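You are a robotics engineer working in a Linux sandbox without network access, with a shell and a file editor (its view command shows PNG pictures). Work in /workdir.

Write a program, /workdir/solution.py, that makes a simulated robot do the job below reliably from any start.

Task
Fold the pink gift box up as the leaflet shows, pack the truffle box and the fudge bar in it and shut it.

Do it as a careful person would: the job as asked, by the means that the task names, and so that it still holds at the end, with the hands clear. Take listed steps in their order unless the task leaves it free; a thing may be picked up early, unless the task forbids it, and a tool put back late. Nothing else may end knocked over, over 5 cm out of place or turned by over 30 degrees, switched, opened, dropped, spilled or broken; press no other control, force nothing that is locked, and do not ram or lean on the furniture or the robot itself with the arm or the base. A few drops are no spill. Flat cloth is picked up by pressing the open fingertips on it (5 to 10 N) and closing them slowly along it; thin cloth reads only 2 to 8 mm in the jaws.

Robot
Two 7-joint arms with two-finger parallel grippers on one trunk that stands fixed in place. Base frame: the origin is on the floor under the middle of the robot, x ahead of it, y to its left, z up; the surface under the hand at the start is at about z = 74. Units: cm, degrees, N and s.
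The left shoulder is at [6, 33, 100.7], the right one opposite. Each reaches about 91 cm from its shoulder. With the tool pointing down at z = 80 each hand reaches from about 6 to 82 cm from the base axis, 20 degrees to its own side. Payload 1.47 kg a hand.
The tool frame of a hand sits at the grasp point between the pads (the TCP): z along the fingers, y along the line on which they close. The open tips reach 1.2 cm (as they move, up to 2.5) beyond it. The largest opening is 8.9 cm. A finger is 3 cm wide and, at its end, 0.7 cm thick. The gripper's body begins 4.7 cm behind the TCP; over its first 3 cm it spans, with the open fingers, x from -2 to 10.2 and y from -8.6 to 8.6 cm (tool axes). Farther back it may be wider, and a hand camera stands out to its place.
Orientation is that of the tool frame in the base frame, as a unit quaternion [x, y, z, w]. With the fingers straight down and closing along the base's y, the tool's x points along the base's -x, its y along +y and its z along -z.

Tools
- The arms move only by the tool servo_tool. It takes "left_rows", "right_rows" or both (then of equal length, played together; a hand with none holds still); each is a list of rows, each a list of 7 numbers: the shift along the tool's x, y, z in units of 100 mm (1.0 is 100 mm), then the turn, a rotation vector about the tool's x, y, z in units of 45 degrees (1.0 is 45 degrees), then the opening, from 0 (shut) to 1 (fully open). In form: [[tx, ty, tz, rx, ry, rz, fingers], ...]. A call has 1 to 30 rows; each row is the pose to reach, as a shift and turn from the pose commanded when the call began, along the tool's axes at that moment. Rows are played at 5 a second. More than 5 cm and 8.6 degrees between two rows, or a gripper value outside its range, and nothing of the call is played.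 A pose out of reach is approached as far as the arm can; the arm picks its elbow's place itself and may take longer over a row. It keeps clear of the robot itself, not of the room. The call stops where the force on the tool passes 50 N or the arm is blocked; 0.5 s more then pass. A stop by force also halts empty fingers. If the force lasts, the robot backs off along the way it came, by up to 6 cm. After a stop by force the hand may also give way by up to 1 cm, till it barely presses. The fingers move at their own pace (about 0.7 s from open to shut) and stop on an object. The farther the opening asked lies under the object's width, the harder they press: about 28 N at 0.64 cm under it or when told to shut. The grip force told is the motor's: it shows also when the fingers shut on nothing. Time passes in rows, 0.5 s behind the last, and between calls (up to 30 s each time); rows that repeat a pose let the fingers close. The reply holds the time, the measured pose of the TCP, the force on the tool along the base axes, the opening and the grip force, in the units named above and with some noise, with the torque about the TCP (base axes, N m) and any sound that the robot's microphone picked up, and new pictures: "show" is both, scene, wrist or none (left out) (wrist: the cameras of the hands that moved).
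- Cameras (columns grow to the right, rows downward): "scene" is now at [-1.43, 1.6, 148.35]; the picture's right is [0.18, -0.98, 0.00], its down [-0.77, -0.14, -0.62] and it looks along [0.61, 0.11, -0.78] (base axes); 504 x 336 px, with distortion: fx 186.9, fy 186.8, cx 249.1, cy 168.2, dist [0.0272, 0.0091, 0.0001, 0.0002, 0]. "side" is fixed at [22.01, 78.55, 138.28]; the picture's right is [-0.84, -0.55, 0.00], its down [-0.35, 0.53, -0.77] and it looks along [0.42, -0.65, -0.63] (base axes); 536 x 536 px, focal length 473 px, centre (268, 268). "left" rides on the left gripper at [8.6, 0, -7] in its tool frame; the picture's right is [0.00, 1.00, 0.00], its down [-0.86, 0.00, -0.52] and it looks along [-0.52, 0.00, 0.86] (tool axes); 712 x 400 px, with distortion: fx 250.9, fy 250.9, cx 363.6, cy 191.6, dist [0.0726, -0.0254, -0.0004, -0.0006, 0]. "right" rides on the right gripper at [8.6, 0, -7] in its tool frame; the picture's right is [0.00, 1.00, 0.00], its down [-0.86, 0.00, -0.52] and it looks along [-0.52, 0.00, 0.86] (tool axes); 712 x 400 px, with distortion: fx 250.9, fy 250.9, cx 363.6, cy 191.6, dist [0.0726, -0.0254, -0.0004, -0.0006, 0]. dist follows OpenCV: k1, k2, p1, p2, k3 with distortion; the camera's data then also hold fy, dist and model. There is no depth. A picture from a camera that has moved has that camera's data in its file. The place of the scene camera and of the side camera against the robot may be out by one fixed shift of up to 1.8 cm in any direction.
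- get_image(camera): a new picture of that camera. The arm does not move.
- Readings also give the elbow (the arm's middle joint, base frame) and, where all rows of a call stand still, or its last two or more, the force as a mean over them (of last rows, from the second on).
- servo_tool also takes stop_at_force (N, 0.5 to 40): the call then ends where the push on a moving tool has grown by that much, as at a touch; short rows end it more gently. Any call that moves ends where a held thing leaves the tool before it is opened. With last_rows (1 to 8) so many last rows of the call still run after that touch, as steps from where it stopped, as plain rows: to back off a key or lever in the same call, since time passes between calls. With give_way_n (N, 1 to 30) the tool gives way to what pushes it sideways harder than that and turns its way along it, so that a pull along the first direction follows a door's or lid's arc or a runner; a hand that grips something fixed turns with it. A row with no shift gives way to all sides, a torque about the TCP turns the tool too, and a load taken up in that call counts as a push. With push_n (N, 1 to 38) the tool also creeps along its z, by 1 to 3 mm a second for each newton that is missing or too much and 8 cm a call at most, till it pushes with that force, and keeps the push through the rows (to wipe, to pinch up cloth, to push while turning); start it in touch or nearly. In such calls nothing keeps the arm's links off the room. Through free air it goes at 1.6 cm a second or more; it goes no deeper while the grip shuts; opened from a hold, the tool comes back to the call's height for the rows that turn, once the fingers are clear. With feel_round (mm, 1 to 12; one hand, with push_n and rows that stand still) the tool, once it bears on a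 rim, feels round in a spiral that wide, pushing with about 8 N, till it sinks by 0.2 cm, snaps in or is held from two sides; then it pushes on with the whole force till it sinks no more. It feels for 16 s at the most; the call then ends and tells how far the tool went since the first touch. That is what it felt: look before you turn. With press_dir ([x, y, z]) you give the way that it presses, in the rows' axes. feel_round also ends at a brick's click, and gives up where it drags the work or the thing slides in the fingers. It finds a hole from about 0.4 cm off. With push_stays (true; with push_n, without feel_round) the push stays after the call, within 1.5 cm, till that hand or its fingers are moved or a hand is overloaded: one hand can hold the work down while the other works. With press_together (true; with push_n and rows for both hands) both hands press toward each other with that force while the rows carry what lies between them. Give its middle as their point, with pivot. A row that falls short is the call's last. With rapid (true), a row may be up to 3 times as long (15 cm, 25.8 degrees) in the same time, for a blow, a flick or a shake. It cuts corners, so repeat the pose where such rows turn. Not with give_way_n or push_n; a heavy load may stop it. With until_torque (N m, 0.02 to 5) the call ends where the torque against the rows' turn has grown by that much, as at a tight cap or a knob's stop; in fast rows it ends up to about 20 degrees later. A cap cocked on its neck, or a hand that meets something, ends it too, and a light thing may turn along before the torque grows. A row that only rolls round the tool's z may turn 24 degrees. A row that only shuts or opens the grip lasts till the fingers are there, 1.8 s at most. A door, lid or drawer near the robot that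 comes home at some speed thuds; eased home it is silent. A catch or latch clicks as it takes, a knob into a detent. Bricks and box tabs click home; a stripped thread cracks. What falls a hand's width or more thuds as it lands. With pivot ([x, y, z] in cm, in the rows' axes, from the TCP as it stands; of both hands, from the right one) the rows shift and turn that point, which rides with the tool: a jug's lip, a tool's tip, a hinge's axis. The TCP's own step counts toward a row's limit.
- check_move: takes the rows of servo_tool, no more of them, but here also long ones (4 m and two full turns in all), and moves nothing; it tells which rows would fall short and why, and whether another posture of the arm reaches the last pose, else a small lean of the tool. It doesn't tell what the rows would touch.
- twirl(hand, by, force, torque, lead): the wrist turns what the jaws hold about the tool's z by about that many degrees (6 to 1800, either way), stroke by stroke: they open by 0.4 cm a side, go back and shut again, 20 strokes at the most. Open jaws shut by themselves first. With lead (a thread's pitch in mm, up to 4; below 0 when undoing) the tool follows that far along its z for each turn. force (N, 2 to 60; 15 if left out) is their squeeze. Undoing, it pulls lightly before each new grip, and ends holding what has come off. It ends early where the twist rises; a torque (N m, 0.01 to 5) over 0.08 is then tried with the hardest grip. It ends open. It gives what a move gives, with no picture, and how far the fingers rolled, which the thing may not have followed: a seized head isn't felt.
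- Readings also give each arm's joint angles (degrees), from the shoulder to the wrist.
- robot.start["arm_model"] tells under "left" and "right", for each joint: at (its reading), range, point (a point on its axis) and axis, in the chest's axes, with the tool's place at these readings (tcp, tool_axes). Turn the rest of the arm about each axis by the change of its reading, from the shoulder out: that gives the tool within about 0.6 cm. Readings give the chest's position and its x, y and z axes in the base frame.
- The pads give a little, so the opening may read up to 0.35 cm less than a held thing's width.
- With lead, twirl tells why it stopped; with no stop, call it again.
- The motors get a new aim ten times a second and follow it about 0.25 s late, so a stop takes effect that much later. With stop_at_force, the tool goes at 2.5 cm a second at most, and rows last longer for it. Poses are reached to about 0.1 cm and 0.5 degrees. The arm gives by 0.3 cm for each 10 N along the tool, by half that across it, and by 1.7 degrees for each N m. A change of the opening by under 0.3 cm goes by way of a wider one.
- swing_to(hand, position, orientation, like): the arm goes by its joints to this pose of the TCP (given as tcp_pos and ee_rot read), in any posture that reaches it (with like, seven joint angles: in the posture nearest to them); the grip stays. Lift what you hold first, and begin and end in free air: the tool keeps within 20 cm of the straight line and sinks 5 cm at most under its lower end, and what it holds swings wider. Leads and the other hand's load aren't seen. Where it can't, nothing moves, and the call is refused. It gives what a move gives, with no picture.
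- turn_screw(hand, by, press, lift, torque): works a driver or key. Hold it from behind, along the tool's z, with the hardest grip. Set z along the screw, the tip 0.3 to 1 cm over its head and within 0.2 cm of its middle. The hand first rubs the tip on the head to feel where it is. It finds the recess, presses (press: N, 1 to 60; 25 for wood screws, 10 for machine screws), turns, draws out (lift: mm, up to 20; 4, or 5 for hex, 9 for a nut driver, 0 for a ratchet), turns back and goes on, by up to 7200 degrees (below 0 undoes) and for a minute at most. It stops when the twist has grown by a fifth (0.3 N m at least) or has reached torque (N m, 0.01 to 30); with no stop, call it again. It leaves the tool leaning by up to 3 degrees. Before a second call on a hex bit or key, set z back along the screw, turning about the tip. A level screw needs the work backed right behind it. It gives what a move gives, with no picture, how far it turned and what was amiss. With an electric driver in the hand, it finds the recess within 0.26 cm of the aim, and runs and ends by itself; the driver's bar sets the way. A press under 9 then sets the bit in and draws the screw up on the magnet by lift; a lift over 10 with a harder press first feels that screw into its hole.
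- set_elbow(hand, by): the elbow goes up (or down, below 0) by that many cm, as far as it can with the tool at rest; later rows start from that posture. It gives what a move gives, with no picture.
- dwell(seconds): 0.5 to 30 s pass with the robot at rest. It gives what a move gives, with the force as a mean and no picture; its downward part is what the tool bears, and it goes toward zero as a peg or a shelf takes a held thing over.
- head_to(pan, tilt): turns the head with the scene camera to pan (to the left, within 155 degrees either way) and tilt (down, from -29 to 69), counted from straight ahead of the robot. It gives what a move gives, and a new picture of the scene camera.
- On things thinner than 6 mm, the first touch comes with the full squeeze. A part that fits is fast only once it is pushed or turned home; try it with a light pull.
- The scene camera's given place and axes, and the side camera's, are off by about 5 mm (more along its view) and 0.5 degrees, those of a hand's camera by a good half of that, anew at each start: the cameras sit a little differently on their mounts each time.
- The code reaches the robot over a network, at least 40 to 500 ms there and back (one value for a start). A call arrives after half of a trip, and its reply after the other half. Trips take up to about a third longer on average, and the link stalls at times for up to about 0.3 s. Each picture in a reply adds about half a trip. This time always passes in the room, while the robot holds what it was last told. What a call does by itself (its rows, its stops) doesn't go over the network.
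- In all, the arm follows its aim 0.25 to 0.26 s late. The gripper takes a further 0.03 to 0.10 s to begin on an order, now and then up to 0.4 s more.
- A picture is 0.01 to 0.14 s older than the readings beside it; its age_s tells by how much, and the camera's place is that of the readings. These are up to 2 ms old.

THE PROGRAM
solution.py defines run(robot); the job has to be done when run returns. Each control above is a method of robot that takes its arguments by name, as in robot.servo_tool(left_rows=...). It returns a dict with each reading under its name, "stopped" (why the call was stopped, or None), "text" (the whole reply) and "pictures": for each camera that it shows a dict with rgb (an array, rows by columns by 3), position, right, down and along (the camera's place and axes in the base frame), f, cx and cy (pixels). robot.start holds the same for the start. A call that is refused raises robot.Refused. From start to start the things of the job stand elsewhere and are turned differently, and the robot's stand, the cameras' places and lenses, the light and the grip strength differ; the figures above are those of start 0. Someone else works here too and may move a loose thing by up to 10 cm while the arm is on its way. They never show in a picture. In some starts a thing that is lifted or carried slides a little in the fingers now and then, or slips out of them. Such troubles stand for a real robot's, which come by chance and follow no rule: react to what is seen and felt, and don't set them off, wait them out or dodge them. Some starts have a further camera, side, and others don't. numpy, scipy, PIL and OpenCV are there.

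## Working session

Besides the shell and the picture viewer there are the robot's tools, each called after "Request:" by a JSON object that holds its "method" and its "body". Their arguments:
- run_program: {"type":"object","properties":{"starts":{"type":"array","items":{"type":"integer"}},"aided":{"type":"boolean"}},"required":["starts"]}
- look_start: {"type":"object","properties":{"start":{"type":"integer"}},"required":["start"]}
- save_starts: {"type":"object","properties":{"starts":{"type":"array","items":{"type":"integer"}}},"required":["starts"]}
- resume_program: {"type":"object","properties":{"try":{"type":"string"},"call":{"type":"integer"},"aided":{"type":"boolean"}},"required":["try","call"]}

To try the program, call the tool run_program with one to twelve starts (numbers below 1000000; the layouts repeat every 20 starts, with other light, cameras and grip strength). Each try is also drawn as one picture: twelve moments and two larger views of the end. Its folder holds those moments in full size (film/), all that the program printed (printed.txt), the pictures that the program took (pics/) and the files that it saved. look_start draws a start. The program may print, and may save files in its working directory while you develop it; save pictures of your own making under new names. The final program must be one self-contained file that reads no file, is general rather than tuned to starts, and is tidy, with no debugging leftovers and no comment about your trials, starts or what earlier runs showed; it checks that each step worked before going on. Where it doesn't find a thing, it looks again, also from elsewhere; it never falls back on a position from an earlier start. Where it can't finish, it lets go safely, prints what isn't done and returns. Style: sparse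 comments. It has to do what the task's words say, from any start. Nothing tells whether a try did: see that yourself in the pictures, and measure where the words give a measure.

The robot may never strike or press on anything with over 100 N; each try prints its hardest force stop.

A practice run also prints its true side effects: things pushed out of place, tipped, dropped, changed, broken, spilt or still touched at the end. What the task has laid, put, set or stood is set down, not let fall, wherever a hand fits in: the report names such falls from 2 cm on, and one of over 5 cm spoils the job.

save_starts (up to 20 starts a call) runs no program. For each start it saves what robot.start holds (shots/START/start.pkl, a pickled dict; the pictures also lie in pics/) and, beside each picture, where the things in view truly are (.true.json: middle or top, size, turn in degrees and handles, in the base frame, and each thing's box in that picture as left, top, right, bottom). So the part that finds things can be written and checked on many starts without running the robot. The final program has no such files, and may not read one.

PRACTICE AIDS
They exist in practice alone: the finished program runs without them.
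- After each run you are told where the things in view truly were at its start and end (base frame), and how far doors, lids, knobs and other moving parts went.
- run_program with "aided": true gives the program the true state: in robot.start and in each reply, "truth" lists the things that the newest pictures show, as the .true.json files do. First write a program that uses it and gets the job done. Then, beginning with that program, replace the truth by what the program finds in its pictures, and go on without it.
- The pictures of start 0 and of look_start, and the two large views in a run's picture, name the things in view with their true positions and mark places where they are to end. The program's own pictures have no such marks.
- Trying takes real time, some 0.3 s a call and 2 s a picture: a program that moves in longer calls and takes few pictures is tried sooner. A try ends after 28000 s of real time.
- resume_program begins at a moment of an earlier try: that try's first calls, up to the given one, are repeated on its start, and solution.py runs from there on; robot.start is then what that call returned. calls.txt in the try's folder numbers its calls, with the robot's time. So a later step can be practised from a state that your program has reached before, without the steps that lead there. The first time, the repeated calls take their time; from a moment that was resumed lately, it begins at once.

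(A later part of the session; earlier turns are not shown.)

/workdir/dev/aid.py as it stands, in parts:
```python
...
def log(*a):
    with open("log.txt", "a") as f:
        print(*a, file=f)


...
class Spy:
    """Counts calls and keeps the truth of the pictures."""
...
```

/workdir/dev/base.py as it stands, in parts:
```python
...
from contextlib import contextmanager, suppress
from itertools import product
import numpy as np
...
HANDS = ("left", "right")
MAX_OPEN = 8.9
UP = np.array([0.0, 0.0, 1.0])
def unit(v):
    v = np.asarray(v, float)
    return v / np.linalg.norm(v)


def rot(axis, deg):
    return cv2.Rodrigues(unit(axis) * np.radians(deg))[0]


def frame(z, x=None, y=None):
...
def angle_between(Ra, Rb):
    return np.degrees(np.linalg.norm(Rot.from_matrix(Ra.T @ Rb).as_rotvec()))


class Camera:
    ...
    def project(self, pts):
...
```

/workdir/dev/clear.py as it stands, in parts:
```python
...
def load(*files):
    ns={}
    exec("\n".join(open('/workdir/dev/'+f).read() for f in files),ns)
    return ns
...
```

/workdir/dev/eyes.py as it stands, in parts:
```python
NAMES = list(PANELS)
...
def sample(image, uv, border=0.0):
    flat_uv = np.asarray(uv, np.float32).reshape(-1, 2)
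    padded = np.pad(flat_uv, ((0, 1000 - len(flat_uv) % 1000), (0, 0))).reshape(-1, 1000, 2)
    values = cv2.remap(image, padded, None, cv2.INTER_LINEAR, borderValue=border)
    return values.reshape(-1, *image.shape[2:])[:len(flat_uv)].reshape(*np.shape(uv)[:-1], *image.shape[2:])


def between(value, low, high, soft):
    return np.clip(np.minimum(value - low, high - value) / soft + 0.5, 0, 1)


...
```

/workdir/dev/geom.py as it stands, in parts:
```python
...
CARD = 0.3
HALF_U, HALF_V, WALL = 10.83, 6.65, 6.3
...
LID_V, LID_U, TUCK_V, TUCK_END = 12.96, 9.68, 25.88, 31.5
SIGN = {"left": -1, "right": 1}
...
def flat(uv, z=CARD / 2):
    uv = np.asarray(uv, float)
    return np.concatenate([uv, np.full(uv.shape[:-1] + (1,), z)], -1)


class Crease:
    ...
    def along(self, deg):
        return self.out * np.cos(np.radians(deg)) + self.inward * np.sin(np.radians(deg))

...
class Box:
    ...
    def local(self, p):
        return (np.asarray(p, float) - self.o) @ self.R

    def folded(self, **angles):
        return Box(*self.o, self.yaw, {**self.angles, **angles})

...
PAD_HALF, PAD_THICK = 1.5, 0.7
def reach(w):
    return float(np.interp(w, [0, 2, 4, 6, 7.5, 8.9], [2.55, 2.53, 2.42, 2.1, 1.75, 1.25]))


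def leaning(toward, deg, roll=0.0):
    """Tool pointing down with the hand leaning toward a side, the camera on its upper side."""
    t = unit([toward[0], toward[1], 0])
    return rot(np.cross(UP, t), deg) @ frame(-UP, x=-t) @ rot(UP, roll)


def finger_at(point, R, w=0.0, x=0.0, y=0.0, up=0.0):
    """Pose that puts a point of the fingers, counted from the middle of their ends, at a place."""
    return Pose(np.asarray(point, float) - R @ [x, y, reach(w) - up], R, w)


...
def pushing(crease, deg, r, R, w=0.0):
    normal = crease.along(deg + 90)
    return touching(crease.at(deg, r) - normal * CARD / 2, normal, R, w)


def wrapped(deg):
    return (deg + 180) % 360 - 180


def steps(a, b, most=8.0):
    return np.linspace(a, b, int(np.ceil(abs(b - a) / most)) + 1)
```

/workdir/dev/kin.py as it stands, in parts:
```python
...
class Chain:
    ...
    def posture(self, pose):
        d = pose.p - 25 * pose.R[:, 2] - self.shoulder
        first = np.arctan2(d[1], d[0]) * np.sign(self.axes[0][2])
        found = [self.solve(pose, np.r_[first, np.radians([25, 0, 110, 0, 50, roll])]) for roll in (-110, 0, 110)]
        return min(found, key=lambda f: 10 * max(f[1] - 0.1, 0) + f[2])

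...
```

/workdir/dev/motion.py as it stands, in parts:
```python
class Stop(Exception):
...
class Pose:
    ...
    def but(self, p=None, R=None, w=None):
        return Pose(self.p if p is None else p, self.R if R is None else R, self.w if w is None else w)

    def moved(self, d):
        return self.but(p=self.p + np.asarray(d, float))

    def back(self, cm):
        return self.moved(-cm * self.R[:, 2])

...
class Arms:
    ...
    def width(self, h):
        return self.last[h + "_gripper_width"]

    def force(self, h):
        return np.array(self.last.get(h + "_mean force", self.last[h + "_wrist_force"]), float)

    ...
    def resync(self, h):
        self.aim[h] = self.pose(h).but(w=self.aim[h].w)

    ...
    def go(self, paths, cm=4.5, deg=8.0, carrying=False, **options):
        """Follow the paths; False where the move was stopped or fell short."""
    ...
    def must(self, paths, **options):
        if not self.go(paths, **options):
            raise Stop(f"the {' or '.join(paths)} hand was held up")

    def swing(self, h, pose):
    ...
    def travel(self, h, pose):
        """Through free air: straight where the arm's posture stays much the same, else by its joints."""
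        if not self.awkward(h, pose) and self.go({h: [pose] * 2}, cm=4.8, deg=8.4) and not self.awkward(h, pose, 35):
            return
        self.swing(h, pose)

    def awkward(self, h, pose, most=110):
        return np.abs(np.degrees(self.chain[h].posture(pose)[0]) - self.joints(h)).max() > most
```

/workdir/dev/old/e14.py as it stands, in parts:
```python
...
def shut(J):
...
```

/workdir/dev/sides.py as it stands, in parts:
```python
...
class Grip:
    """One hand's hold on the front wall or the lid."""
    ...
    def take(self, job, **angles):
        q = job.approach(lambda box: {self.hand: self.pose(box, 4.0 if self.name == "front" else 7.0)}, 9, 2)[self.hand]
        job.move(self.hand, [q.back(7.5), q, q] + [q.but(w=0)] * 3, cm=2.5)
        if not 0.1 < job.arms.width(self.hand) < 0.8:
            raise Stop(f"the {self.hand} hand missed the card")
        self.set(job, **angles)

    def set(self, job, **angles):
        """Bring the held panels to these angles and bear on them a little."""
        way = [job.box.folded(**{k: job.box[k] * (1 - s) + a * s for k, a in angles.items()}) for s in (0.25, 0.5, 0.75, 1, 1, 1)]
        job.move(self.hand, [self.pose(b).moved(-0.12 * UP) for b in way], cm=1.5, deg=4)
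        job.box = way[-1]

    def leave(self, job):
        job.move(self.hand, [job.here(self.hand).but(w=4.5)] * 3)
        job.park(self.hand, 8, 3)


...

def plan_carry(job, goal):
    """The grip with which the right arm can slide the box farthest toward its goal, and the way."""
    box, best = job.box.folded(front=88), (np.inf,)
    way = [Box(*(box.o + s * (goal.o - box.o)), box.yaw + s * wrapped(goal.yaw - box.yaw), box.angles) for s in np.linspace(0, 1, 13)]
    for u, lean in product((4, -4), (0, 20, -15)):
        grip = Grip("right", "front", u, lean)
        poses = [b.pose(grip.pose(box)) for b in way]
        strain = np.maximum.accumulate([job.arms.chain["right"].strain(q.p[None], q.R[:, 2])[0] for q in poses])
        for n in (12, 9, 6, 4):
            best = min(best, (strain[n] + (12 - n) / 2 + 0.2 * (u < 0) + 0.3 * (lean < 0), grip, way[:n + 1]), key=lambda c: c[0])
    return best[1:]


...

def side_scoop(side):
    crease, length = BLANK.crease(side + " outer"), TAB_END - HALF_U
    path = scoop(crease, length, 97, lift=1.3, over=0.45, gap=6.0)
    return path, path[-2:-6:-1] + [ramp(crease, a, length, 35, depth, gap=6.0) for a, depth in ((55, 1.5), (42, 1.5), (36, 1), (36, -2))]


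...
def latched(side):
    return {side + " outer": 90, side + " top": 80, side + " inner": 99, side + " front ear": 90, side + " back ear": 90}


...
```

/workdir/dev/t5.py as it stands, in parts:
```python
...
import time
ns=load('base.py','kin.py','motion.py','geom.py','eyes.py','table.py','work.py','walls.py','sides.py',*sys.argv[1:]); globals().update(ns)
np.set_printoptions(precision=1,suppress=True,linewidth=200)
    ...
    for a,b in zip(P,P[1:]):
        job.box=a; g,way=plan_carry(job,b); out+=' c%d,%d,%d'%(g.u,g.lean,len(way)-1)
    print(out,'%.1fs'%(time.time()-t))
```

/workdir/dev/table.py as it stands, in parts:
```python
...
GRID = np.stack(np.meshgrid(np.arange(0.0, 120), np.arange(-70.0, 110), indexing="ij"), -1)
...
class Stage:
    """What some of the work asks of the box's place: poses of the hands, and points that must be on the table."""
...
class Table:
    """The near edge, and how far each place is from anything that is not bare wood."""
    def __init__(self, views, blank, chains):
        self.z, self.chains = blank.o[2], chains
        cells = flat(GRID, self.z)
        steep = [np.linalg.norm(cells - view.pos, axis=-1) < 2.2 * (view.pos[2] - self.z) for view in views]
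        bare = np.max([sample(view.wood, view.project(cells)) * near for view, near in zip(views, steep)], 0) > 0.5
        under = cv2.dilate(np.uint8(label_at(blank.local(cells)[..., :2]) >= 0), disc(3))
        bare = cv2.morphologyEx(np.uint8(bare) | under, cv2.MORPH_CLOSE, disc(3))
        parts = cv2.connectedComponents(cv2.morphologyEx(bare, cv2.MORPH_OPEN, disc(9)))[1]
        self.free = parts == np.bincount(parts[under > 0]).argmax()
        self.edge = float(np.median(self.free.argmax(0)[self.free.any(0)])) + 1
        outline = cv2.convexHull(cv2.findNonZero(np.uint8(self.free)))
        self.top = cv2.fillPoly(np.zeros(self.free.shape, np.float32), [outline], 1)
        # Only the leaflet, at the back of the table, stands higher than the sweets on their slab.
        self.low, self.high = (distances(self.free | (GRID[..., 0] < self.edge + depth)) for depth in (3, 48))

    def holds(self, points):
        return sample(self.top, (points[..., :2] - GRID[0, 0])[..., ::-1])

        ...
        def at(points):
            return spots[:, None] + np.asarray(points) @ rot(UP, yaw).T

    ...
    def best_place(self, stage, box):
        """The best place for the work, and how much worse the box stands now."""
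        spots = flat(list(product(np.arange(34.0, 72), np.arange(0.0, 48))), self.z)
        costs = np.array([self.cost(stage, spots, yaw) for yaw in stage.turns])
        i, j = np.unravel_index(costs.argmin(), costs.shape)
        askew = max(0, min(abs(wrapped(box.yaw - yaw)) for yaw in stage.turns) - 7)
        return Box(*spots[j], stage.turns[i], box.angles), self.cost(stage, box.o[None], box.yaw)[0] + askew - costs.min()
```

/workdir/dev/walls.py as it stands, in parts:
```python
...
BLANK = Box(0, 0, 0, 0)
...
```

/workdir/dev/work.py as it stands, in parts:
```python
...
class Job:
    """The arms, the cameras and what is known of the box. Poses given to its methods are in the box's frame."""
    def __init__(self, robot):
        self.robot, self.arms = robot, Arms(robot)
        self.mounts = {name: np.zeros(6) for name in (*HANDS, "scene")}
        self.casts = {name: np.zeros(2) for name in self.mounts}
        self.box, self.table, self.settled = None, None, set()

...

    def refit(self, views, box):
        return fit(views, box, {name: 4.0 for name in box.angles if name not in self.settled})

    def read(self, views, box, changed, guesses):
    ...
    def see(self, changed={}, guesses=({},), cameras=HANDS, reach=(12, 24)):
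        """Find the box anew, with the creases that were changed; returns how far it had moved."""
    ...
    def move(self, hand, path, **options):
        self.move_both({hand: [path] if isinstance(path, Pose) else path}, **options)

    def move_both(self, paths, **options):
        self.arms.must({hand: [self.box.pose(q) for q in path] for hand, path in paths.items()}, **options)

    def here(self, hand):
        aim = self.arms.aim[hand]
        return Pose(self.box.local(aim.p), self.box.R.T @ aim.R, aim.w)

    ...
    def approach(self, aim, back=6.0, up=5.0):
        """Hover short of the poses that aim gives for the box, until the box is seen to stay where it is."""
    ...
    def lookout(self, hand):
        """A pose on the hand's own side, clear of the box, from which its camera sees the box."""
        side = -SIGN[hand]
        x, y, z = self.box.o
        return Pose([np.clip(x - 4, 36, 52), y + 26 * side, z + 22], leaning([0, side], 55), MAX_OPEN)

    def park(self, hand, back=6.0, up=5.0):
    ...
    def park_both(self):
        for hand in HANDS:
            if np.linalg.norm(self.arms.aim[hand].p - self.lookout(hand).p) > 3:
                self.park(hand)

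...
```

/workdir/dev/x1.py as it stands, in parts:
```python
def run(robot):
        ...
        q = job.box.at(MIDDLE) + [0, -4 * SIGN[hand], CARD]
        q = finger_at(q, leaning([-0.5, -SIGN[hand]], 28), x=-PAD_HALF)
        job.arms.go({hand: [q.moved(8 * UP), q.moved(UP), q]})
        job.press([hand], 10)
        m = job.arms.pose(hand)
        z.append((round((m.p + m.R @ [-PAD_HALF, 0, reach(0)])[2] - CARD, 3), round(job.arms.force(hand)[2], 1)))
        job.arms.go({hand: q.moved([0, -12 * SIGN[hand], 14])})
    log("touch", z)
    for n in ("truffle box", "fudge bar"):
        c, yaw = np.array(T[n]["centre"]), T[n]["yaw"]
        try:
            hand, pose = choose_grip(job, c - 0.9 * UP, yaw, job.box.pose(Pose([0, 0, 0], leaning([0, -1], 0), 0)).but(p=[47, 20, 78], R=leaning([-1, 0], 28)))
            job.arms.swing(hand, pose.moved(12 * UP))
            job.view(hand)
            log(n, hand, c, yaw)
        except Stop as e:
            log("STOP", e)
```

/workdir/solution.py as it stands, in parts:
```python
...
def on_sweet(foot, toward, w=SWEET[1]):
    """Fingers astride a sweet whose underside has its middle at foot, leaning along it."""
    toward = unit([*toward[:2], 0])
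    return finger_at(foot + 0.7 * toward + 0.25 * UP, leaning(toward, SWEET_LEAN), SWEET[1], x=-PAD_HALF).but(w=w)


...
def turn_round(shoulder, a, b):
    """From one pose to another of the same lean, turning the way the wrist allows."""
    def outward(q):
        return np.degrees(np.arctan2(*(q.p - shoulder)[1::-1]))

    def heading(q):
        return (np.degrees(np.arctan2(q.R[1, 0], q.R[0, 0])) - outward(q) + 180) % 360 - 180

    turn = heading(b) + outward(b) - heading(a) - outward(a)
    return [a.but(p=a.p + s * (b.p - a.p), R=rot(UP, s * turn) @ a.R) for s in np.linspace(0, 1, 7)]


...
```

View /workdir/pics/a.png

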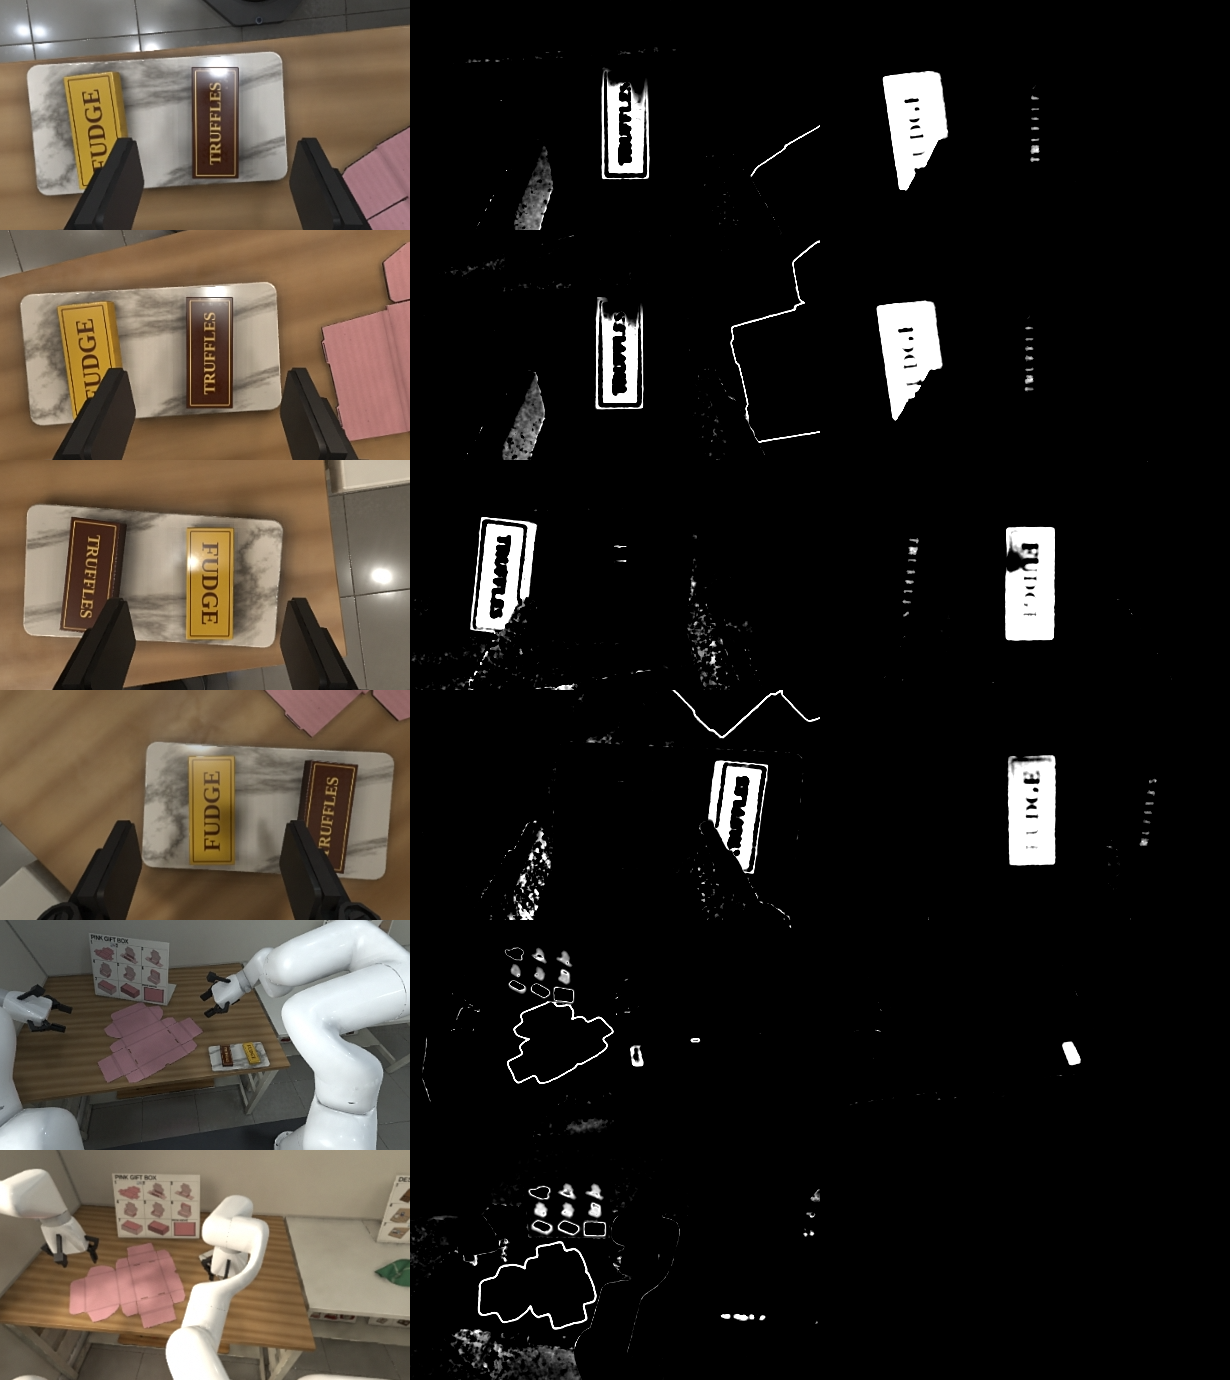

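```bash
cd /workdir/dev && cat > pack.py <<'E'


SWEETS = {"truffle box": (15, 48, 0.2), "fudge bar": (66, 105, 0.27)}
SWEET = np.array([10.5, 4.4, 1.8])
SWEET_LEAN, SLAB = 28, 1.2


def wrapper(job, view, name):
    """How much each pixel has the hue of this sweet's wrapper, which glare and shade leave as it is."""
    low, high, least = SWEETS[name]
    hue = np.degrees(np.arctan2(-view.blue, view.red))
    image = np.float32(between(hue, low, high, 6) * between(np.hypot(view.red, view.blue), least, 9, 0.1))
    q = job.arms.pose(view.name)
    for s in (-1, 1):
        finger = np.array(list(product((-1.6, 1.6), (s * q.w / 2, s * (q.w / 2 + 1.4)), (reach(q.w), -5))))
        cv2.fillConvexPoly(image, cv2.convexHull(np.int32(view.project(q.p + finger @ q.R.T))), 0)
    return image


def square(reach_cm, step):
    line = np.arange(-round(reach_cm / step), round(reach_cm / step) + 1) * step
    return flat(np.stack(np.meshgrid(line, line, indexing="ij"), -1), 0)


def stamp(yaw, step):
    out = (np.abs(square(7.5, step) @ rot(UP, yaw))[..., :2] - SWEET[:2] / 2).max(-1)
    inside, ring = between(out, -9, 0, step), between(out, 0, 1.2, step)
    return np.float32(inside / inside.sum() - ring / ring.sum())


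def find_sweet(job, hand, name, near, reach_cm):
    """The middle of its underside and its turn, sought at the height of near; None where it is not seen."""
    view, yaw = job.view(hand), 0.0
    evidence = wrapper(job, view, name)
    for reach_cm, step, turns in ((reach_cm, 0.5, np.arange(0, 180, 7.5)), (1.5, 0.1, np.arange(-9, 9.1, 1.5))):
        cells = near + square(reach_cm + 7.5, step) + SWEET[2] * UP
        image = np.float32(sample(evidence, view.project(cells)) * job.table.holds(cells))
        scores = np.array([cv2.matchTemplate(image, stamp(yaw + turn, step), cv2.TM_CCORR) for turn in turns])
        best = np.unravel_index(scores.argmax(), scores.shape)
        if step < 0.5:
            best = [np.average(index, weights=np.exp((scores - scores.max()) / 0.01)) for index in np.indices(scores.shape)]
        near, yaw = near + flat(np.array(best[1:]) * step - reach_cm, 0), yaw + np.interp(best[0], range(len(turns)), turns)
    return (near, yaw) if scores.max() > 0.3 else None


def look_for(job, name):
    z = job.table.z
    looks = [("right", Pose([52, -34, z + 27], leaning([0, -1], 38), MAX_OPEN)),
             ("right", job.box.pose(Pose([12, -7, 22], leaning([0.6, -1], 28), MAX_OPEN))),
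             ("right", Pose([44, -20, z + 28], leaning([-1, -0.5], 30), MAX_OPEN)), ("left", job.lookout("left"))]
    for hand, pose in looks:
        job.arms.travel(hand, pose)
        found = find_sweet(job, hand, name, pose.p * [1, 1, 0] + (z + SLAB / 2) * UP, 45)
        if found:
            return found
    raise Stop(f"the {name} is not to be seen")


def on_sweet(foot, toward, w=SWEET[1]):
    """Fingers astride a sweet whose underside has its middle at foot, leaning along it."""
    toward = unit([*toward[:2], 0])
    return finger_at(foot + 0.7 * toward + 0.25 * UP, leaning(toward, SWEET_LEAN), SWEET[1], x=-PAD_HALF).but(w=w)


def choose_grip(job, foot, yaw):
    """The hand for this sweet, and the way it leans."""
    best, goal = (np.inf,), job.box.pose(on_sweet(np.zeros(3), [0, -1]))
    near_lid = np.linalg.norm(foot - job.box.at([0, HALF_V, 0])) < 25
    for hand, turn in product(HANDS, (0, 180)):
        toward = rot(UP, yaw + turn)[:, 0]
        pose = on_sweet(foot, toward)
        found = [job.arms.chain[hand].posture(q) for q in (pose, pose.moved(10 * UP), goal)]
        cost = sum(10 * miss + cost + max(0, 0.9 - q[3]) for q, miss, cost in found) + 1.5 * (hand == "left")
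        best = min(best, (cost + 9 * near_lid * (toward @ job.box.R[:, 1]), hand, toward), key=lambda c: c[0])
    return best[1:]


def turn_round(shoulder, a, b):
    """From one pose to another of the same lean, turning the way the wrist allows."""
    def heading(q):
        outward = np.degrees(np.arctan2(*(q.p - shoulder)[1::-1]))
        return outward + wrapped(np.degrees(np.arctan2(q.R[1, 0], q.R[0, 0])) - outward)

    return [a.but(p=a.p + s * (b.p - a.p), R=rot(UP, s * (heading(b) - heading(a))) @ a.R) for s in np.linspace(0, 1, 7)]


def touch_down(job, hand, pose):
    """Down to the pose or to what is in the way; returns the pose just short of that."""
    job.arms.go({hand: pose}, cm=0.25, stop_at_force=3, carrying=True)
    return pose.but(p=[*pose.p[:2], job.arms.pose(hand).p[2] + 0.1])


def pick_up(job, name, foot, yaw):
    """Returns the hand, its pose and the middle of the sweet's underside."""
    arms, (hand, toward) = job.arms, choose_grip(job, foot, yaw)
    if hand == "left":
        arms.travel("right", Pose([42, -40, job.table.z + 27], leaning([0, -1], 38), MAX_OPEN))
    above = on_sweet(foot + 12 * UP, toward, 6.6)
    if arms.awkward(hand, above) or angle_between(arms.aim[hand].R, above.R) > 100:
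        arms.swing(hand, above.but(p=arms.aim[hand].p if job.box.local(foot)[0] < 25 else above.p))
    if hand == "left":
        arms.must({hand: [job.box.pose(Pose([u, -6, 22], job.box.R.T @ above.R, 6.6)) for u in (-20, 24)]})
    for height in (12, 6, 6, 6):
        arms.must({hand: [on_sweet(foot + height * UP, toward, 6.6)] * 2})
        found = find_sweet(job, hand, name, foot, 13)
        if not found:
            raise Stop(f"the {name} is gone")
        shift, foot, axis = np.linalg.norm(found[0] - foot), found[0], rot(UP, found[1])[:, 0]
        toward = axis * np.sign(axis @ toward)
        if shift < 1.0 and height < 12:
            break
    foot[2] = job.table.z
    arms.must({hand: [on_sweet(foot + height * UP, toward, 6.6) for height in (3.5, 3.2)]})
    q = touch_down(job, hand, on_sweet(foot - 0.2 * UP, toward, 6.6)).moved(0.25 * UP)
    foot[2] += q.p[2] - on_sweet(foot, toward).p[2]
    if foot[2] > job.table.z + SLAB + 0.9:
        raise Stop(f"a finger came down on something by the {name}")
    arms.must({hand: [q] + [q.but(w=0)] * 4})
    if abs(arms.width(hand) - SWEET[1]) > 0.5:
        raise Stop(f"the {name} was not caught")
    return hand, q.but(w=0), foot


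def let_go(job, hand, pose):
    q = touch_down(job, hand, pose.moved(-0.5 * UP)).but(w=5.3)
    job.arms.must({hand: [q, q, q.moved(8 * UP)] + [q.but(w=7).moved(12 * UP)] * 2}, cm=2.5)


def put_in(job, name, hand, taken, foot, u):
    arms, box = job.arms, job.box
    spot = np.array([u, 0.3, CARD])
    goal = box.pose(on_sweet(spot, [0, -1], 0))
    outside = box.local(foot)[0] > 25
    lifted = taken.moved((job.table.z - foot[2] + (4 if outside else 8.8)) * UP)
    way = [goal.moved(box.R @ d) for d in ((22 - u, -4, 3.7), (18 - u, -4, 8.5), (0, -2, 8.5))[0 if outside else 2:]]
    way = turn_round(arms.chain[hand].shoulder, lifted, way[0]) + way
    try:
        arms.must({hand: way + way[-1:]}, cm=3, carrying=True)
        if abs(arms.width(hand) - SWEET[1]) > 0.5:
            raise Stop(f"the {name} slipped out")
        held = box.at(spot + [0, -2, 8.5])
        found = find_sweet(job, hand, name, held, 3)
        slid = (found[0] - held) @ box.R[:, 1] if found else 0.0
        goal = goal.moved(np.clip(-slid, -1.2, 2.5) * box.R[:, 1])
        if not arms.go({hand: [goal.moved(8 * UP), goal.moved(1.2 * UP)]}, cm=1.0, stop_at_force=6, carrying=True):
            raise Stop(f"the {name} did not go in")
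    except Stop:
        if arms.width(hand) > 2:
            arms.go({hand: way[::-1] + [taken.moved(UP)]}, cm=3)
            let_go(job, hand, taken)
        raise
    let_go(job, hand, goal)


def lies_inside(box, foot, yaw):
    corners = box.local(foot + np.array(list(product((-0.5, 0.5), (-0.5, 0.5), (0,)))) * SWEET @ rot(UP, yaw).T)
    return np.abs(corners[:, 0]).max() < 9.2 and -6.0 < corners[:, 1].min() and corners[:, 1].max() < 6.9


def pack(job, name):
    job.see()
    found, hand = look_for(job, name), "right"
    if not lies_inside(job.box, *found):
        other = next(iter(job.packed.values()), 3.1)
        hand, taken, foot = pick_up(job, name, *found)
        put_in(job, name, hand, taken, foot, np.clip(other - 6.2 * np.sign(other), -5.5, 5.5))
        job.see(cameras=[hand])
        found = find_sweet(job, hand, name, job.box.at([0, 0, CARD]), 12)
    if found and lies_inside(job.box, *found):
        job.packed[name] = job.box.local(found[0])[0]
    job.park_both()
E
cat > lid.py <<'E'


TUCKING = [(51, 46, 3.6, 28), (53, 60, 3.6, 28), (55, 72, 3.6, 28), (56, 82, 3.6, 28), (57, 92, 3.6, 28), (58, 102, 3.6, 28),
           (60, 110, 3.6, 28), (64, 112, 3.6, 28), (69, 109, 3.4, 26), (74, 104, 2.4, 17), (79, 99, 1.4, 8)]


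def on_wing(box, side, lid, wing, w=0.0):
    """Fingers astride a wing's upper edge."""
    box = box.folded(lid=lid, back=np.interp(lid, [0, 15], [box["back"], 89]))
    crease = box.crease(side + " wing", (SIGN[side] * LID_U, LID_V + 8.7))
    out, up, tilt = crease.along(wing), box.crease("lid").along(lid), np.radians(17)
    return finger_at(crease.o + 3.1 * out, frame(-up * np.cos(tilt) - out * np.sin(tilt), x=-out)).but(w=w)


def on_tuck(box, lid, tuck, w=0.0):
    """Fingers astride the tuck flap's right end."""
    crease = box.folded(lid=lid).crease("tuck", (6.0, TUCK_V))
    return finger_at(crease.at(tuck, 3.8), frame([-1, 0, 0], x=-crease.along(tuck))).but(w=w)


def beside(side, w):
    return Pose([22 * SIGN[side], -1, 17], rot([0, SIGN[side], 0], 10) @ leaning([0, -1], 5), w)


def off_wing(q, side):
    """Out from below the lid to beside the box."""
    q = q.but(w=2.4)
    clear = q.back(3.2)
    return [q, q, clear, Pose(clear.p + [7.5 * SIGN[side], 0, 1], rot([1, 0, 0], -10) @ q.R, 2.4), beside(side, 2.4)]


def backstop(box):
    """Open fingers behind the top of the back wall."""
    R = rot([0, 1, 0], -35) @ leaning([0, -1], -14)
    return finger_at(box.crease("back").at(box["back"], 4.5) + [0, CARD / 2, 0], R, 3.6, x=-PAD_HALF)


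def steering(box, lid, tuck, r, lean, w=5.0):
    """The front fingertip on the tuck flap, the rear one over the lid."""
    crease = box.folded(lid=lid).crease("tuck")
    R, normal = rot([1, 0, 0], lean) @ frame(-UP, x=[-1, 0, 0]), crease.along(tuck + 90)
    sunk = max(0.0, -PAD_THICK * R[:, 1] @ normal)
    return finger_at(crease.at(tuck, r) - normal * (CARD / 2 + sunk), R, w, y=-w / 2)


def lid_stage():
    shape = BLANK.folded(front=90, back=89, **latched("left"), **latched("right"))
    poses = [(side, on_wing(shape, side, *angles)) for side in HANDS for angles in ((0, 0), (0, 98), (32, 89))]
    poses += [("right", on_wing(shape, "right", 56, 89)), ("right", on_tuck(shape, 36, 0)), ("left", backstop(shape))]
    return Stage((50, 14, -75), (-70, -75, -80), shape, poses, [(u, -HALF_V - 1) for u in (-HALF_U, HALF_U)])


def fold_wings(job):
    """Both wings folded in, and the lid lowered until the side walls hold them."""
    bring(job, lid_stage())
    first = job.approach(lambda box: {h: on_wing(box, h, box["lid"], box[h + " wing"], 3.0) for h in HANDS}, 5, 0)
    job.move_both({h: [q.back(5), q, q] + [q.but(w=0)] * 3 for h, q in first.items()}, cm=2)
    if not all(0.1 < job.arms.width(h) < 0.8 for h in HANDS):
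        raise Stop("a wing was not caught")
    box, way = job.box, {}
    for h in HANDS:
        wing = box[h + " wing"]
        way[h] = [(box["lid"] * s, wing) for s in (0.75, 0.5, 0.25)] + [(0, a) for a in np.linspace(wing, 98, 14)]
        way[h] += [(5, 98), (10, 98), (15, 98), (20, 98), (25, 96), (29, 92), (32, 89), (32, 89)]
    job.move_both({h: [on_wing(box, h, *angles) for angles in way[h]] for h in HANDS})
    job.move("left", off_wing(job.here("left"), "left"))
    path = [on_wing(box, "right", a, 89) for a in np.r_[steps(32, 56, 5), 56, 56, steps(56, 37, 5)]]
    job.move("right", path + off_wing(path[-1], "right"))
    job.park_both()
    job.box = job.box.folded(back=90)
    job.see({"lid": 36, "left wing": 86, "right wing": 86})


@contextmanager
def backed(job):
    """The left hand keeps the box from sliding away; the right one waits beside it."""
    for _ in range(3):
        stop = backstop(job.box)
        job.move_both({"left": [stop.moved([-19, 3, 8]), stop.moved([-3, 3, 4]), stop.moved([0, 2, 0])], "right": [job.here("right")]})
        if job.see() < 1.5:
            break
        job.move("left", job.here("left").moved([-12, 3, 8]))
    stop = backstop(job.box)
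    job.move_both({"left": [stop.moved([0, 1, 0]), stop, stop], "right": [beside("right", 4.0)]})
    yield job.box
    job.move("left", [stop.moved(d) for d in ([0, 1.5, 0], [0, 3, 8], [-19, 3, 10])])
    job.park_both()


def bend_tuck(job):
    """The tuck flap bent well over, and the lid lowered by it."""
    with backed(job) as box:
        lid, q = box["lid"], on_tuck(box, box["lid"], box["tuck"], 4.0)
        job.move("right", [q.back(9), q.back(4), q, q] + [q.but(w=0)] * 3)
        if not 0.1 < job.arms.width("right") < 0.8:
            raise Stop("the tuck flap was not caught")
        way = [(a, box["tuck"]) for a in steps(lid, min(lid, 38), 5)] + [(min(lid, 38), a) for a in np.r_[steps(box["tuck"], 95), 95, 95]]
        way += list(np.linspace(way[-1], (68, 52), 8)) + [(a, 50) for a in np.r_[68, steps(68, 52, 4)]]
        q = on_tuck(box, *way[-1], 2.0)
        job.move("right", [on_tuck(box, *angles) for angles in way] + [q, q, q.back(8), beside("right", 7)])
    job.see({"lid": 50, "tuck": 48})


def shut_lid(job):
    """Steer the tuck flap in behind the front wall, then press the lid home."""
    with backed(job) as box:
        path = [steering(box, *row) for row in TUCKING]
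        job.move("right", [path[0].moved(d) for d in ([18, 0, 6], [0, 0, 4], [0, 0, 1.5])] + path[:1] * 2, cm=3.5)
        job.move("right", path + path[-1:] * 2, cm=0.7)
        q = path[-1].but(w=7)
        job.move("right", [q.moved(-q.R[:, 1] * np.sign(q.R[1, 1]))] * 3 + [q.moved([0, -1, 1]), q.moved([0, -2, 6])]
                 + [q.but(w=0).moved([0, dv, 6]) for dv in (-2, -1)])
        for start, end in ((66, 86), (86, 89), (89, 91), (91, 93), (93, 95)):
            path = [pushing(box.crease("lid"), a, 10.0, rot([1, 0, 0], 12) @ frame(-UP, x=[-1, 0, 0])) for a in steps(start, end, 3)]
            job.move("right", path + path[-1:] * 3)
            if job.arms.force("right")[2] > 12:
                break
        job.move("right", [path[-1].moved(z * UP) for z in (0.3, 0.6, 1, 2, 4, 8)] + [path[-1].moved([18, -2, 10])])
    job.box = job.box.folded(tuck=89)
    job.see({"lid": 90}, guesses=[{}, {"lid": 68, "tuck": 55}])


def wings_caught(box):
    return box["lid"] > 25 and min(box["left wing"], box["right wing"]) > 76


def close_up(job):
    if not wings_caught(job.box):
        fold_wings(job)
        if not wings_caught(job.box):
            raise Stop("the wings sprang out")
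    if not (38 < job.box["tuck"] and 44 < job.box["lid"] < 58):
        bend_tuck(job)
        if job.box["tuck"] < 38:
            raise Stop("the tuck flap did not stay bent")
    shut_lid(job)
E
cat > main.py <<'E'


def both_sides(box, *parts):
    return min(box[f"{side} {part}"] for side in HANDS for part in parts)


STEPS = [("finding the flat box", survey, lambda job: job.table is not None),
         ("folding the front wall up", raise_front, lambda job: job.box["front"] > 70),
         ("folding the back wall up", raise_back, lambda job: job.box["back"] > 55),
         ("folding the ears in", fold_ears, lambda job: both_sides(job.box, "front ear", "back ear") > 60),
         ("folding the side walls up", raise_sides, lambda job: both_sides(job.box, "outer") > 30),
         *[(f"rolling the {side} wall in", partial(roll_side, side=side), lambda job, side=side: side + " inner" in job.settled)
           for side in ("right", "left")],
         *[(f"packing the {name}", partial(pack, name=name), lambda job, name=name: name in job.packed) for name in SWEETS],
         ("shutting the lid", close_up, lambda job: job.box["lid"] > 86)]


def draw_back(job):
    """Let go, and take the hands away from the box."""
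    for hand in HANDS:
        job.arms.resync(hand)
    job.arms.go({hand: [q.but(w=max(q.w, job.arms.width(hand) + 2))] * 3 for hand, q in job.arms.aim.items()})
    for hand in HANDS if job.table else ():
        with suppress(Stop):
            job.park(hand, 5, 5)


def attempt(job, words, step, done):
    for tries in range(4):
        try:
            if tries and job.table:
                job.see({name: job.box[name] for name in job.unsure()})
            if not done(job):
                step(job)
            if done(job):
                return True
            print(f"{words}: it did not work")
        except (Stop, job.robot.Refused) as trouble:
            print(f"{words}: {trouble}")
            draw_back(job)
    return False


def run(robot):
    job = Job(robot)
    for k, step in enumerate(STEPS):
        if not attempt(job, *step):
            return print("Not done:", ", ".join(words for words, *_ in STEPS[k:]))
    print("The box is folded, packed and shut.")
E
python3 - <<'E'
s=open('base.py').read()
s=s.replace('from itertools import product','from functools import partial\nfrom itertools import product')
open('base.py','w').write(s)
s=open('work.py').read()
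s=s.replace("self.box, self.table, self.settled = None, None, set()","self.box, self.table, self.settled, self.packed = None, None, set(), {}")
s=s.replace('''    def refit(self''','''    def unsure(self):
        return [name for name in NAMES[1:] if name not in self.settled]

    def refit(self''')
open('work.py','w').write(s)
s=open('table.py').read()
s=s.replace("self.top = cv2.fillPoly(np.zeros(self.free.shape, np.float32), [outline], 1)","self.top = cv2.fillPoly(np.zeros(self.free.shape, np.float32), [outline], 1) * (GRID[..., 0] < self.edge + 52)")
open('table.py','w').write(s)
s=open('sides.py').read()
a=s.index('def plan_carry'); b=s.index('def side_scoop')
s=s[:a]+'''def sliding(box, goal):
    return [Box(*(box.o + s * (goal.o - box.o)), box.yaw + s * wrapped(goal.yaw - box.yaw), box.angles) for s in np.linspace(0, 1, 13)]


def plan_carry(job, goal):
    """The grip with which the right arm can slide the box farthest toward its goal, and how many twelfths of the way."""
    box, best = job.box.folded(front=88), (np.inf,)
    for u, lean in product((4, -4), (0, 20, -15)):
        grip = Grip("right", "front", u, lean)
        poses = [b.pose(grip.pose(box)) for b in sliding(box, goal)]
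        strain = np.maximum.accumulate([job.arms.chain["right"].strain(q.p[None], q.R[:, 2])[0] for q in poses])
        for n in (12, 9, 6, 4):
            best = min(best, (strain[n] + (12 - n) / 2 + 0.2 * (u < 0) + 0.3 * (lean < 0), grip, n), key=lambda c: c[0])
    return best[1:]


def bring(job, stage, slack=1.0):
    """Slide the box by its front wall to a good place for the next work."""
    for _ in range(3):
        goal, worse = job.table.best_place(stage, job.box)
        if worse < slack:
            return
        rest, (grip, n) = job.box["front"], plan_carry(job, goal)
        grip.take(job, front=88)
        way, q = sliding(job.box, goal)[:n + 1], job.here("right")
        if job.arms.go({"right": [b.pose(q.moved(0.25 * UP)) for b in way] + [way[-1].pose(q)] * 2}, cm=2, deg=4):
            job.box = way[-1]
        grip.leave(job)
        job.box = job.box.folded(front=rest)
        job.park_both()
        job.see(reach=(12, 45))


'''+s[b:]
open('sides.py','w').write(s)
s=open('t5.py').read()
s=s.replace("g,way=plan_carry(job,b); out+=' c%d,%d,%d'%(g.u,g.lean,len(way)-1)","g,n=plan_carry(job,b); out+=' c%d,%d,%d'%(g.u,g.lean,n)")
open('t5.py','w').write(s)
E
python3 t5.py pack.py lid.py
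```

```text
 0 edge 33 (54,31,-119) | (55,16,0) 0.1 | (56,14,0) 0.2 | (49,20,-90) 0.2 | (51,13,-75) 0.1 drag (48,23,-33) c-4,0,12 c4,0,12 c4,0,12 1.0s
 1 edge 27 (48,18,-156) | (51,11,0) 0.0 | (51,11,0) 0.2 | (48,15,-90) 0.1 | (51,13,-75) 0.1 drag (46,14,-68) c4,0,12 c4,0,12 c4,0,12 1.1s
 2 edge 38 (57,12,-64) | (57,6,-10) 0.4 | (61,0,-10) 2.5 | (49,18,-90) 0.1 | (51,13,-75) 0.1 drag (58,6,5) c4,0,12 c4,0,12 c4,0,12 1.1s
 3 edge 33 (55,8,-75) | (56,14,0) 0.0 | (56,14,0) 0.2 | (48,15,-90) 0.1 | (51,13,-75) 0.1 drag (53,14,15) c-4,0,12 c-4,0,12 c4,0,12 1.0s
 4 edge 33 (52,18,-63) | (56,14,0) 0.0 | (56,14,0) 0.2 | (48,15,-90) 0.1 | (51,13,-75) 0.1 drag (53,14,15) c-4,0,12 c-4,0,12 c4,0,12 0.9s
 5 edge 38 (58,23,-91) | (58,13,0) 0.2 | (61,12,0) 0.5 | (49,24,-90) 0.5 | (51,13,-75) 0.1 drag (58,13,2) c-4,0,12 c-4,0,9 c4,0,12 1.3s
 6 edge 38 (63,29,25) | (54,17,0) 0.4 | (61,17,0) 2.1 | (48,15,-90) 0.1 | (51,13,-75) 0.1 drag (55,17,9) c-4,0,12 c-4,0,12 c4,0,12 1.1s
 7 edge 28 (48,18,-86) | (51,14,0) 0.0 | (51,14,0) 0.0 | (49,20,-90) 0.2 | (51,13,-75) 0.1 drag (52,14,15) c4,0,12 c4,0,12 c4,0,12 1.1s
 8 edge 24 (44,17,-127) | (48,8,0) 0.1 | (50,6,0) 0.5 | (49,20,-90) 0.2 | (51,13,-75) 0.1 drag (39,18,-70) c4,0,12 c4,0,12 c4,0,12 1.1s
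 9 edge 33 (57,33,-53) | (49,22,0) 0.5 | (56,15,0) 0.3 | (46,33,-90) 2.2 | (53,18,-80) 1.2 drag (50,22,15) c-4,0,12 c-4,20,12 c4,20,12 1.1s
10 edge 39 (54,20,-84) | (61,8,0) 0.1 | (62,8,0) 1.2 | (49,18,-90) 0.1 | (52,12,-75) 0.2 drag (61,8,2) c-4,0,12 c-4,0,12 c4,0,12 1.1s
11 edge 29 (48,10,-4) | (52,14,0) 0.0 | (52,14,0) 0.1 | (49,19,-90) 0.2 | (51,13,-75) 0.1 drag (52,14,2) c4,0,12 c4,0,12 c4,0,12 1.1s
12 edge 19 (43,18,8) | (50,7,0) 0.0 | (50,7,0) 0.4 | (48,15,-90) 0.1 | (51,13,-75) 0.1 drag (50,7,-5) c4,0,12 c4,0,12 c4,0,12 1.0s
13 edge 20 (45,22,-9) | (50,16,0) 0.1 | (50,14,0) 0.1 | (47,30,-90) 1.5 | (51,13,-75) 0.1 drag (50,16,5) c4,0,12 c-4,20,12 c4,20,12 1.0s
14 edge 27 (46,27,-115) | (51,14,0) 0.0 | (51,14,0) 0.0 | (49,25,-90) 0.5 | (51,13,-75) 0.1 drag (44,15,-33) c4,0,12 c4,0,12 c4,0,12 1.5s
15 edge 34 (48,7,-73) | (57,14,0) 0.0 | (57,14,0) 0.3 | (48,15,-90) 0.1 | (51,13,-75) 0.1 drag (54,14,15) c-4,0,12 c-4,0,12 c4,0,12 1.0s
16 edge 23 (39,12,-55) | (50,14,0) 0.0 | (50,14,0) 0.1 | (48,15,-90) 0.1 | (51,13,-75) 0.1 drag (50,14,2) c4,0,12 c4,0,12 c4,0,12 0.9s
17 edge 23 (51,15,9) | (50,14,0) 0.0 | (50,14,0) 0.1 | (49,24,-90) 0.4 | (51,13,-75) 0.1 drag (49,14,-5) c4,0,12 c4,0,12 c4,0,12 0.9s
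18 edge 34 (55,12,-107) | (57,14,0) 0.0 | (57,14,0) 0.3 | (48,15,-90) 0.1 | (51,13,-75) 0.1 drag (57,14,2) c-4,0,12 c-4,0,12 c4,0,12 0.9s
19 edge 33 (52,15,-114) | (56,14,0) 0.0 | (56,14,0) 0.2 | (48,15,-90) 0.1 | (51,13,-75) 0.1 drag (53,15,-33) c-4,0,12 c-4,0,12 c4,0,12 1.4s
```

```bash
cd /workdir/dev && cat > x2.py <<'E'


FIELDS = ("mounts", "casts", "settled", "packed")
STATES = []


def keep(job, k):
    s = {f: pickle.loads(pickle.dumps(getattr(job, f))) for f in FIELDS}
    s.update(step=k, call=job.robot.calls, t=job.arms.last["t"], tcp=job.arms.last["right_tcp_pos"], clicks=job.arms.clicks,
             box=(*job.box.o, job.box.yaw, dict(job.box.angles)), aim={h: (q.p, q.R, q.w) for h, q in job.arms.aim.items()},
             table={a: b for a, b in vars(job.table).items() if a != "chains"} if not STATES else STATES[0]["table"],
             model={a: job.robot.start[a] for a in ("arm_model", "chest position", "chest axes")})
    STATES.append(s)
    pickle.dump(STATES, open("states.pkl", "wb"))


def restore(robot):
    near = []
    for f in sorted(glob.glob("/workdir/runs/*/states.pkl"))[::-1]:
        near += [(abs(s["t"] - robot.start["t"]) + np.linalg.norm(np.subtract(s["tcp"], robot.start["right_tcp_pos"])), s) for s in pickle.load(open(f, "rb"))]
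        if near and min(n[0] for n in near) < 0.05:
            break
    err, s = min(near, key=lambda n: n[0])
    spy = Spy(robot, s["call"])
    spy.start = {**spy.start, **s["model"]}
    job = Job(spy)
    for f in FIELDS:
        setattr(job, f, s[f])
    job.box, job.arms.clicks, job.arms.aim = Box(*s["box"]), s["clicks"], {h: Pose(*q) for h, q in s["aim"].items()}
    job.table = Table.__new__(Table)
    vars(job.table).update(s["table"], chains=job.arms.chain)
    log("resumed at", s["call"], "step", s["step"], "mismatch %.2f" % err)
    return job, s["step"]


def print(*a):
    log("  >>", *a)


_find = find_sweet


def find_sweet(job, hand, name, near, reach_cm):
    found, T = _find(job, hand, name, near, reach_cm), job.robot.T
    if found and name in T:
        e = (found[0] + 0.9 * UP - T[name]["centre"]) @ rot(UP, T[name]["yaw"])
        log("  %s [%d] at" % (name, job.robot.calls), np.round(job.box.local(found[0]), 1), "err", np.round(e, 1), "%.0f tilt %s" % (wrapped(2 * (found[1] - T[name]["yaw"])) / 2, T[name].get("tilt")))
    else:
        log("  %s [%d]" % (name, job.robot.calls), found, T.get(name, {}).get("centre"))
    return found


def marked(f):
    def g(job, *a, **k):
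        if job.table:
            keep(job, job.step)
        log(" -", f.__name__, "@%d" % job.robot.calls, "(%.0f,%.0f,%.0f)" % (*job.box.o[:2], job.box.yaw))
        return f(job, *a, **k)
    return g


bend_tuck, shut_lid = marked(bend_tuck), marked(shut_lid)


def run(robot):
    job, first = restore(robot) if robot.start["t"] > 0 else (Job(Spy(robot)), 0)
    t0 = time.time()
    for k, step in list(enumerate(STEPS))[first:UNTIL]:
        job.step = k
        if job.table:
            keep(job, k)
            log("#%d" % k, step[0], "@%d t=%.0f real=%.0f" % (job.robot.calls, job.robot.t, time.time() - t0), "(%.0f,%.0f,%.0f)" % (*job.box.o[:2], job.box.yaw))
        if not attempt(job, *step):
            return log("FAILED", step[0], job.robot.calls)
    keep(job, k + 1)
    log("DONE @%d t=%.0f real=%.0f cpu=%.0f" % (job.robot.calls, job.robot.t, time.time() - t0, time.process_time()))
E
cat > mk <<'E'
#!/bin/bash
cd /workdir/dev; printf "\n\nUNTIL = ${1:-99}\n" > /tmp/until.py
./build.sh base.py kin.py motion.py geom.py eyes.py table.py work.py walls.py sides.py pack.py lid.py main.py aid.py x2.py /tmp/until.py $2
E
chmod +x mk; ./mk; python3 -m pyflakes ../solution.py 2>/dev/null | head; cd .. && python3 -c "import solution"
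```

```text
(no output)
```

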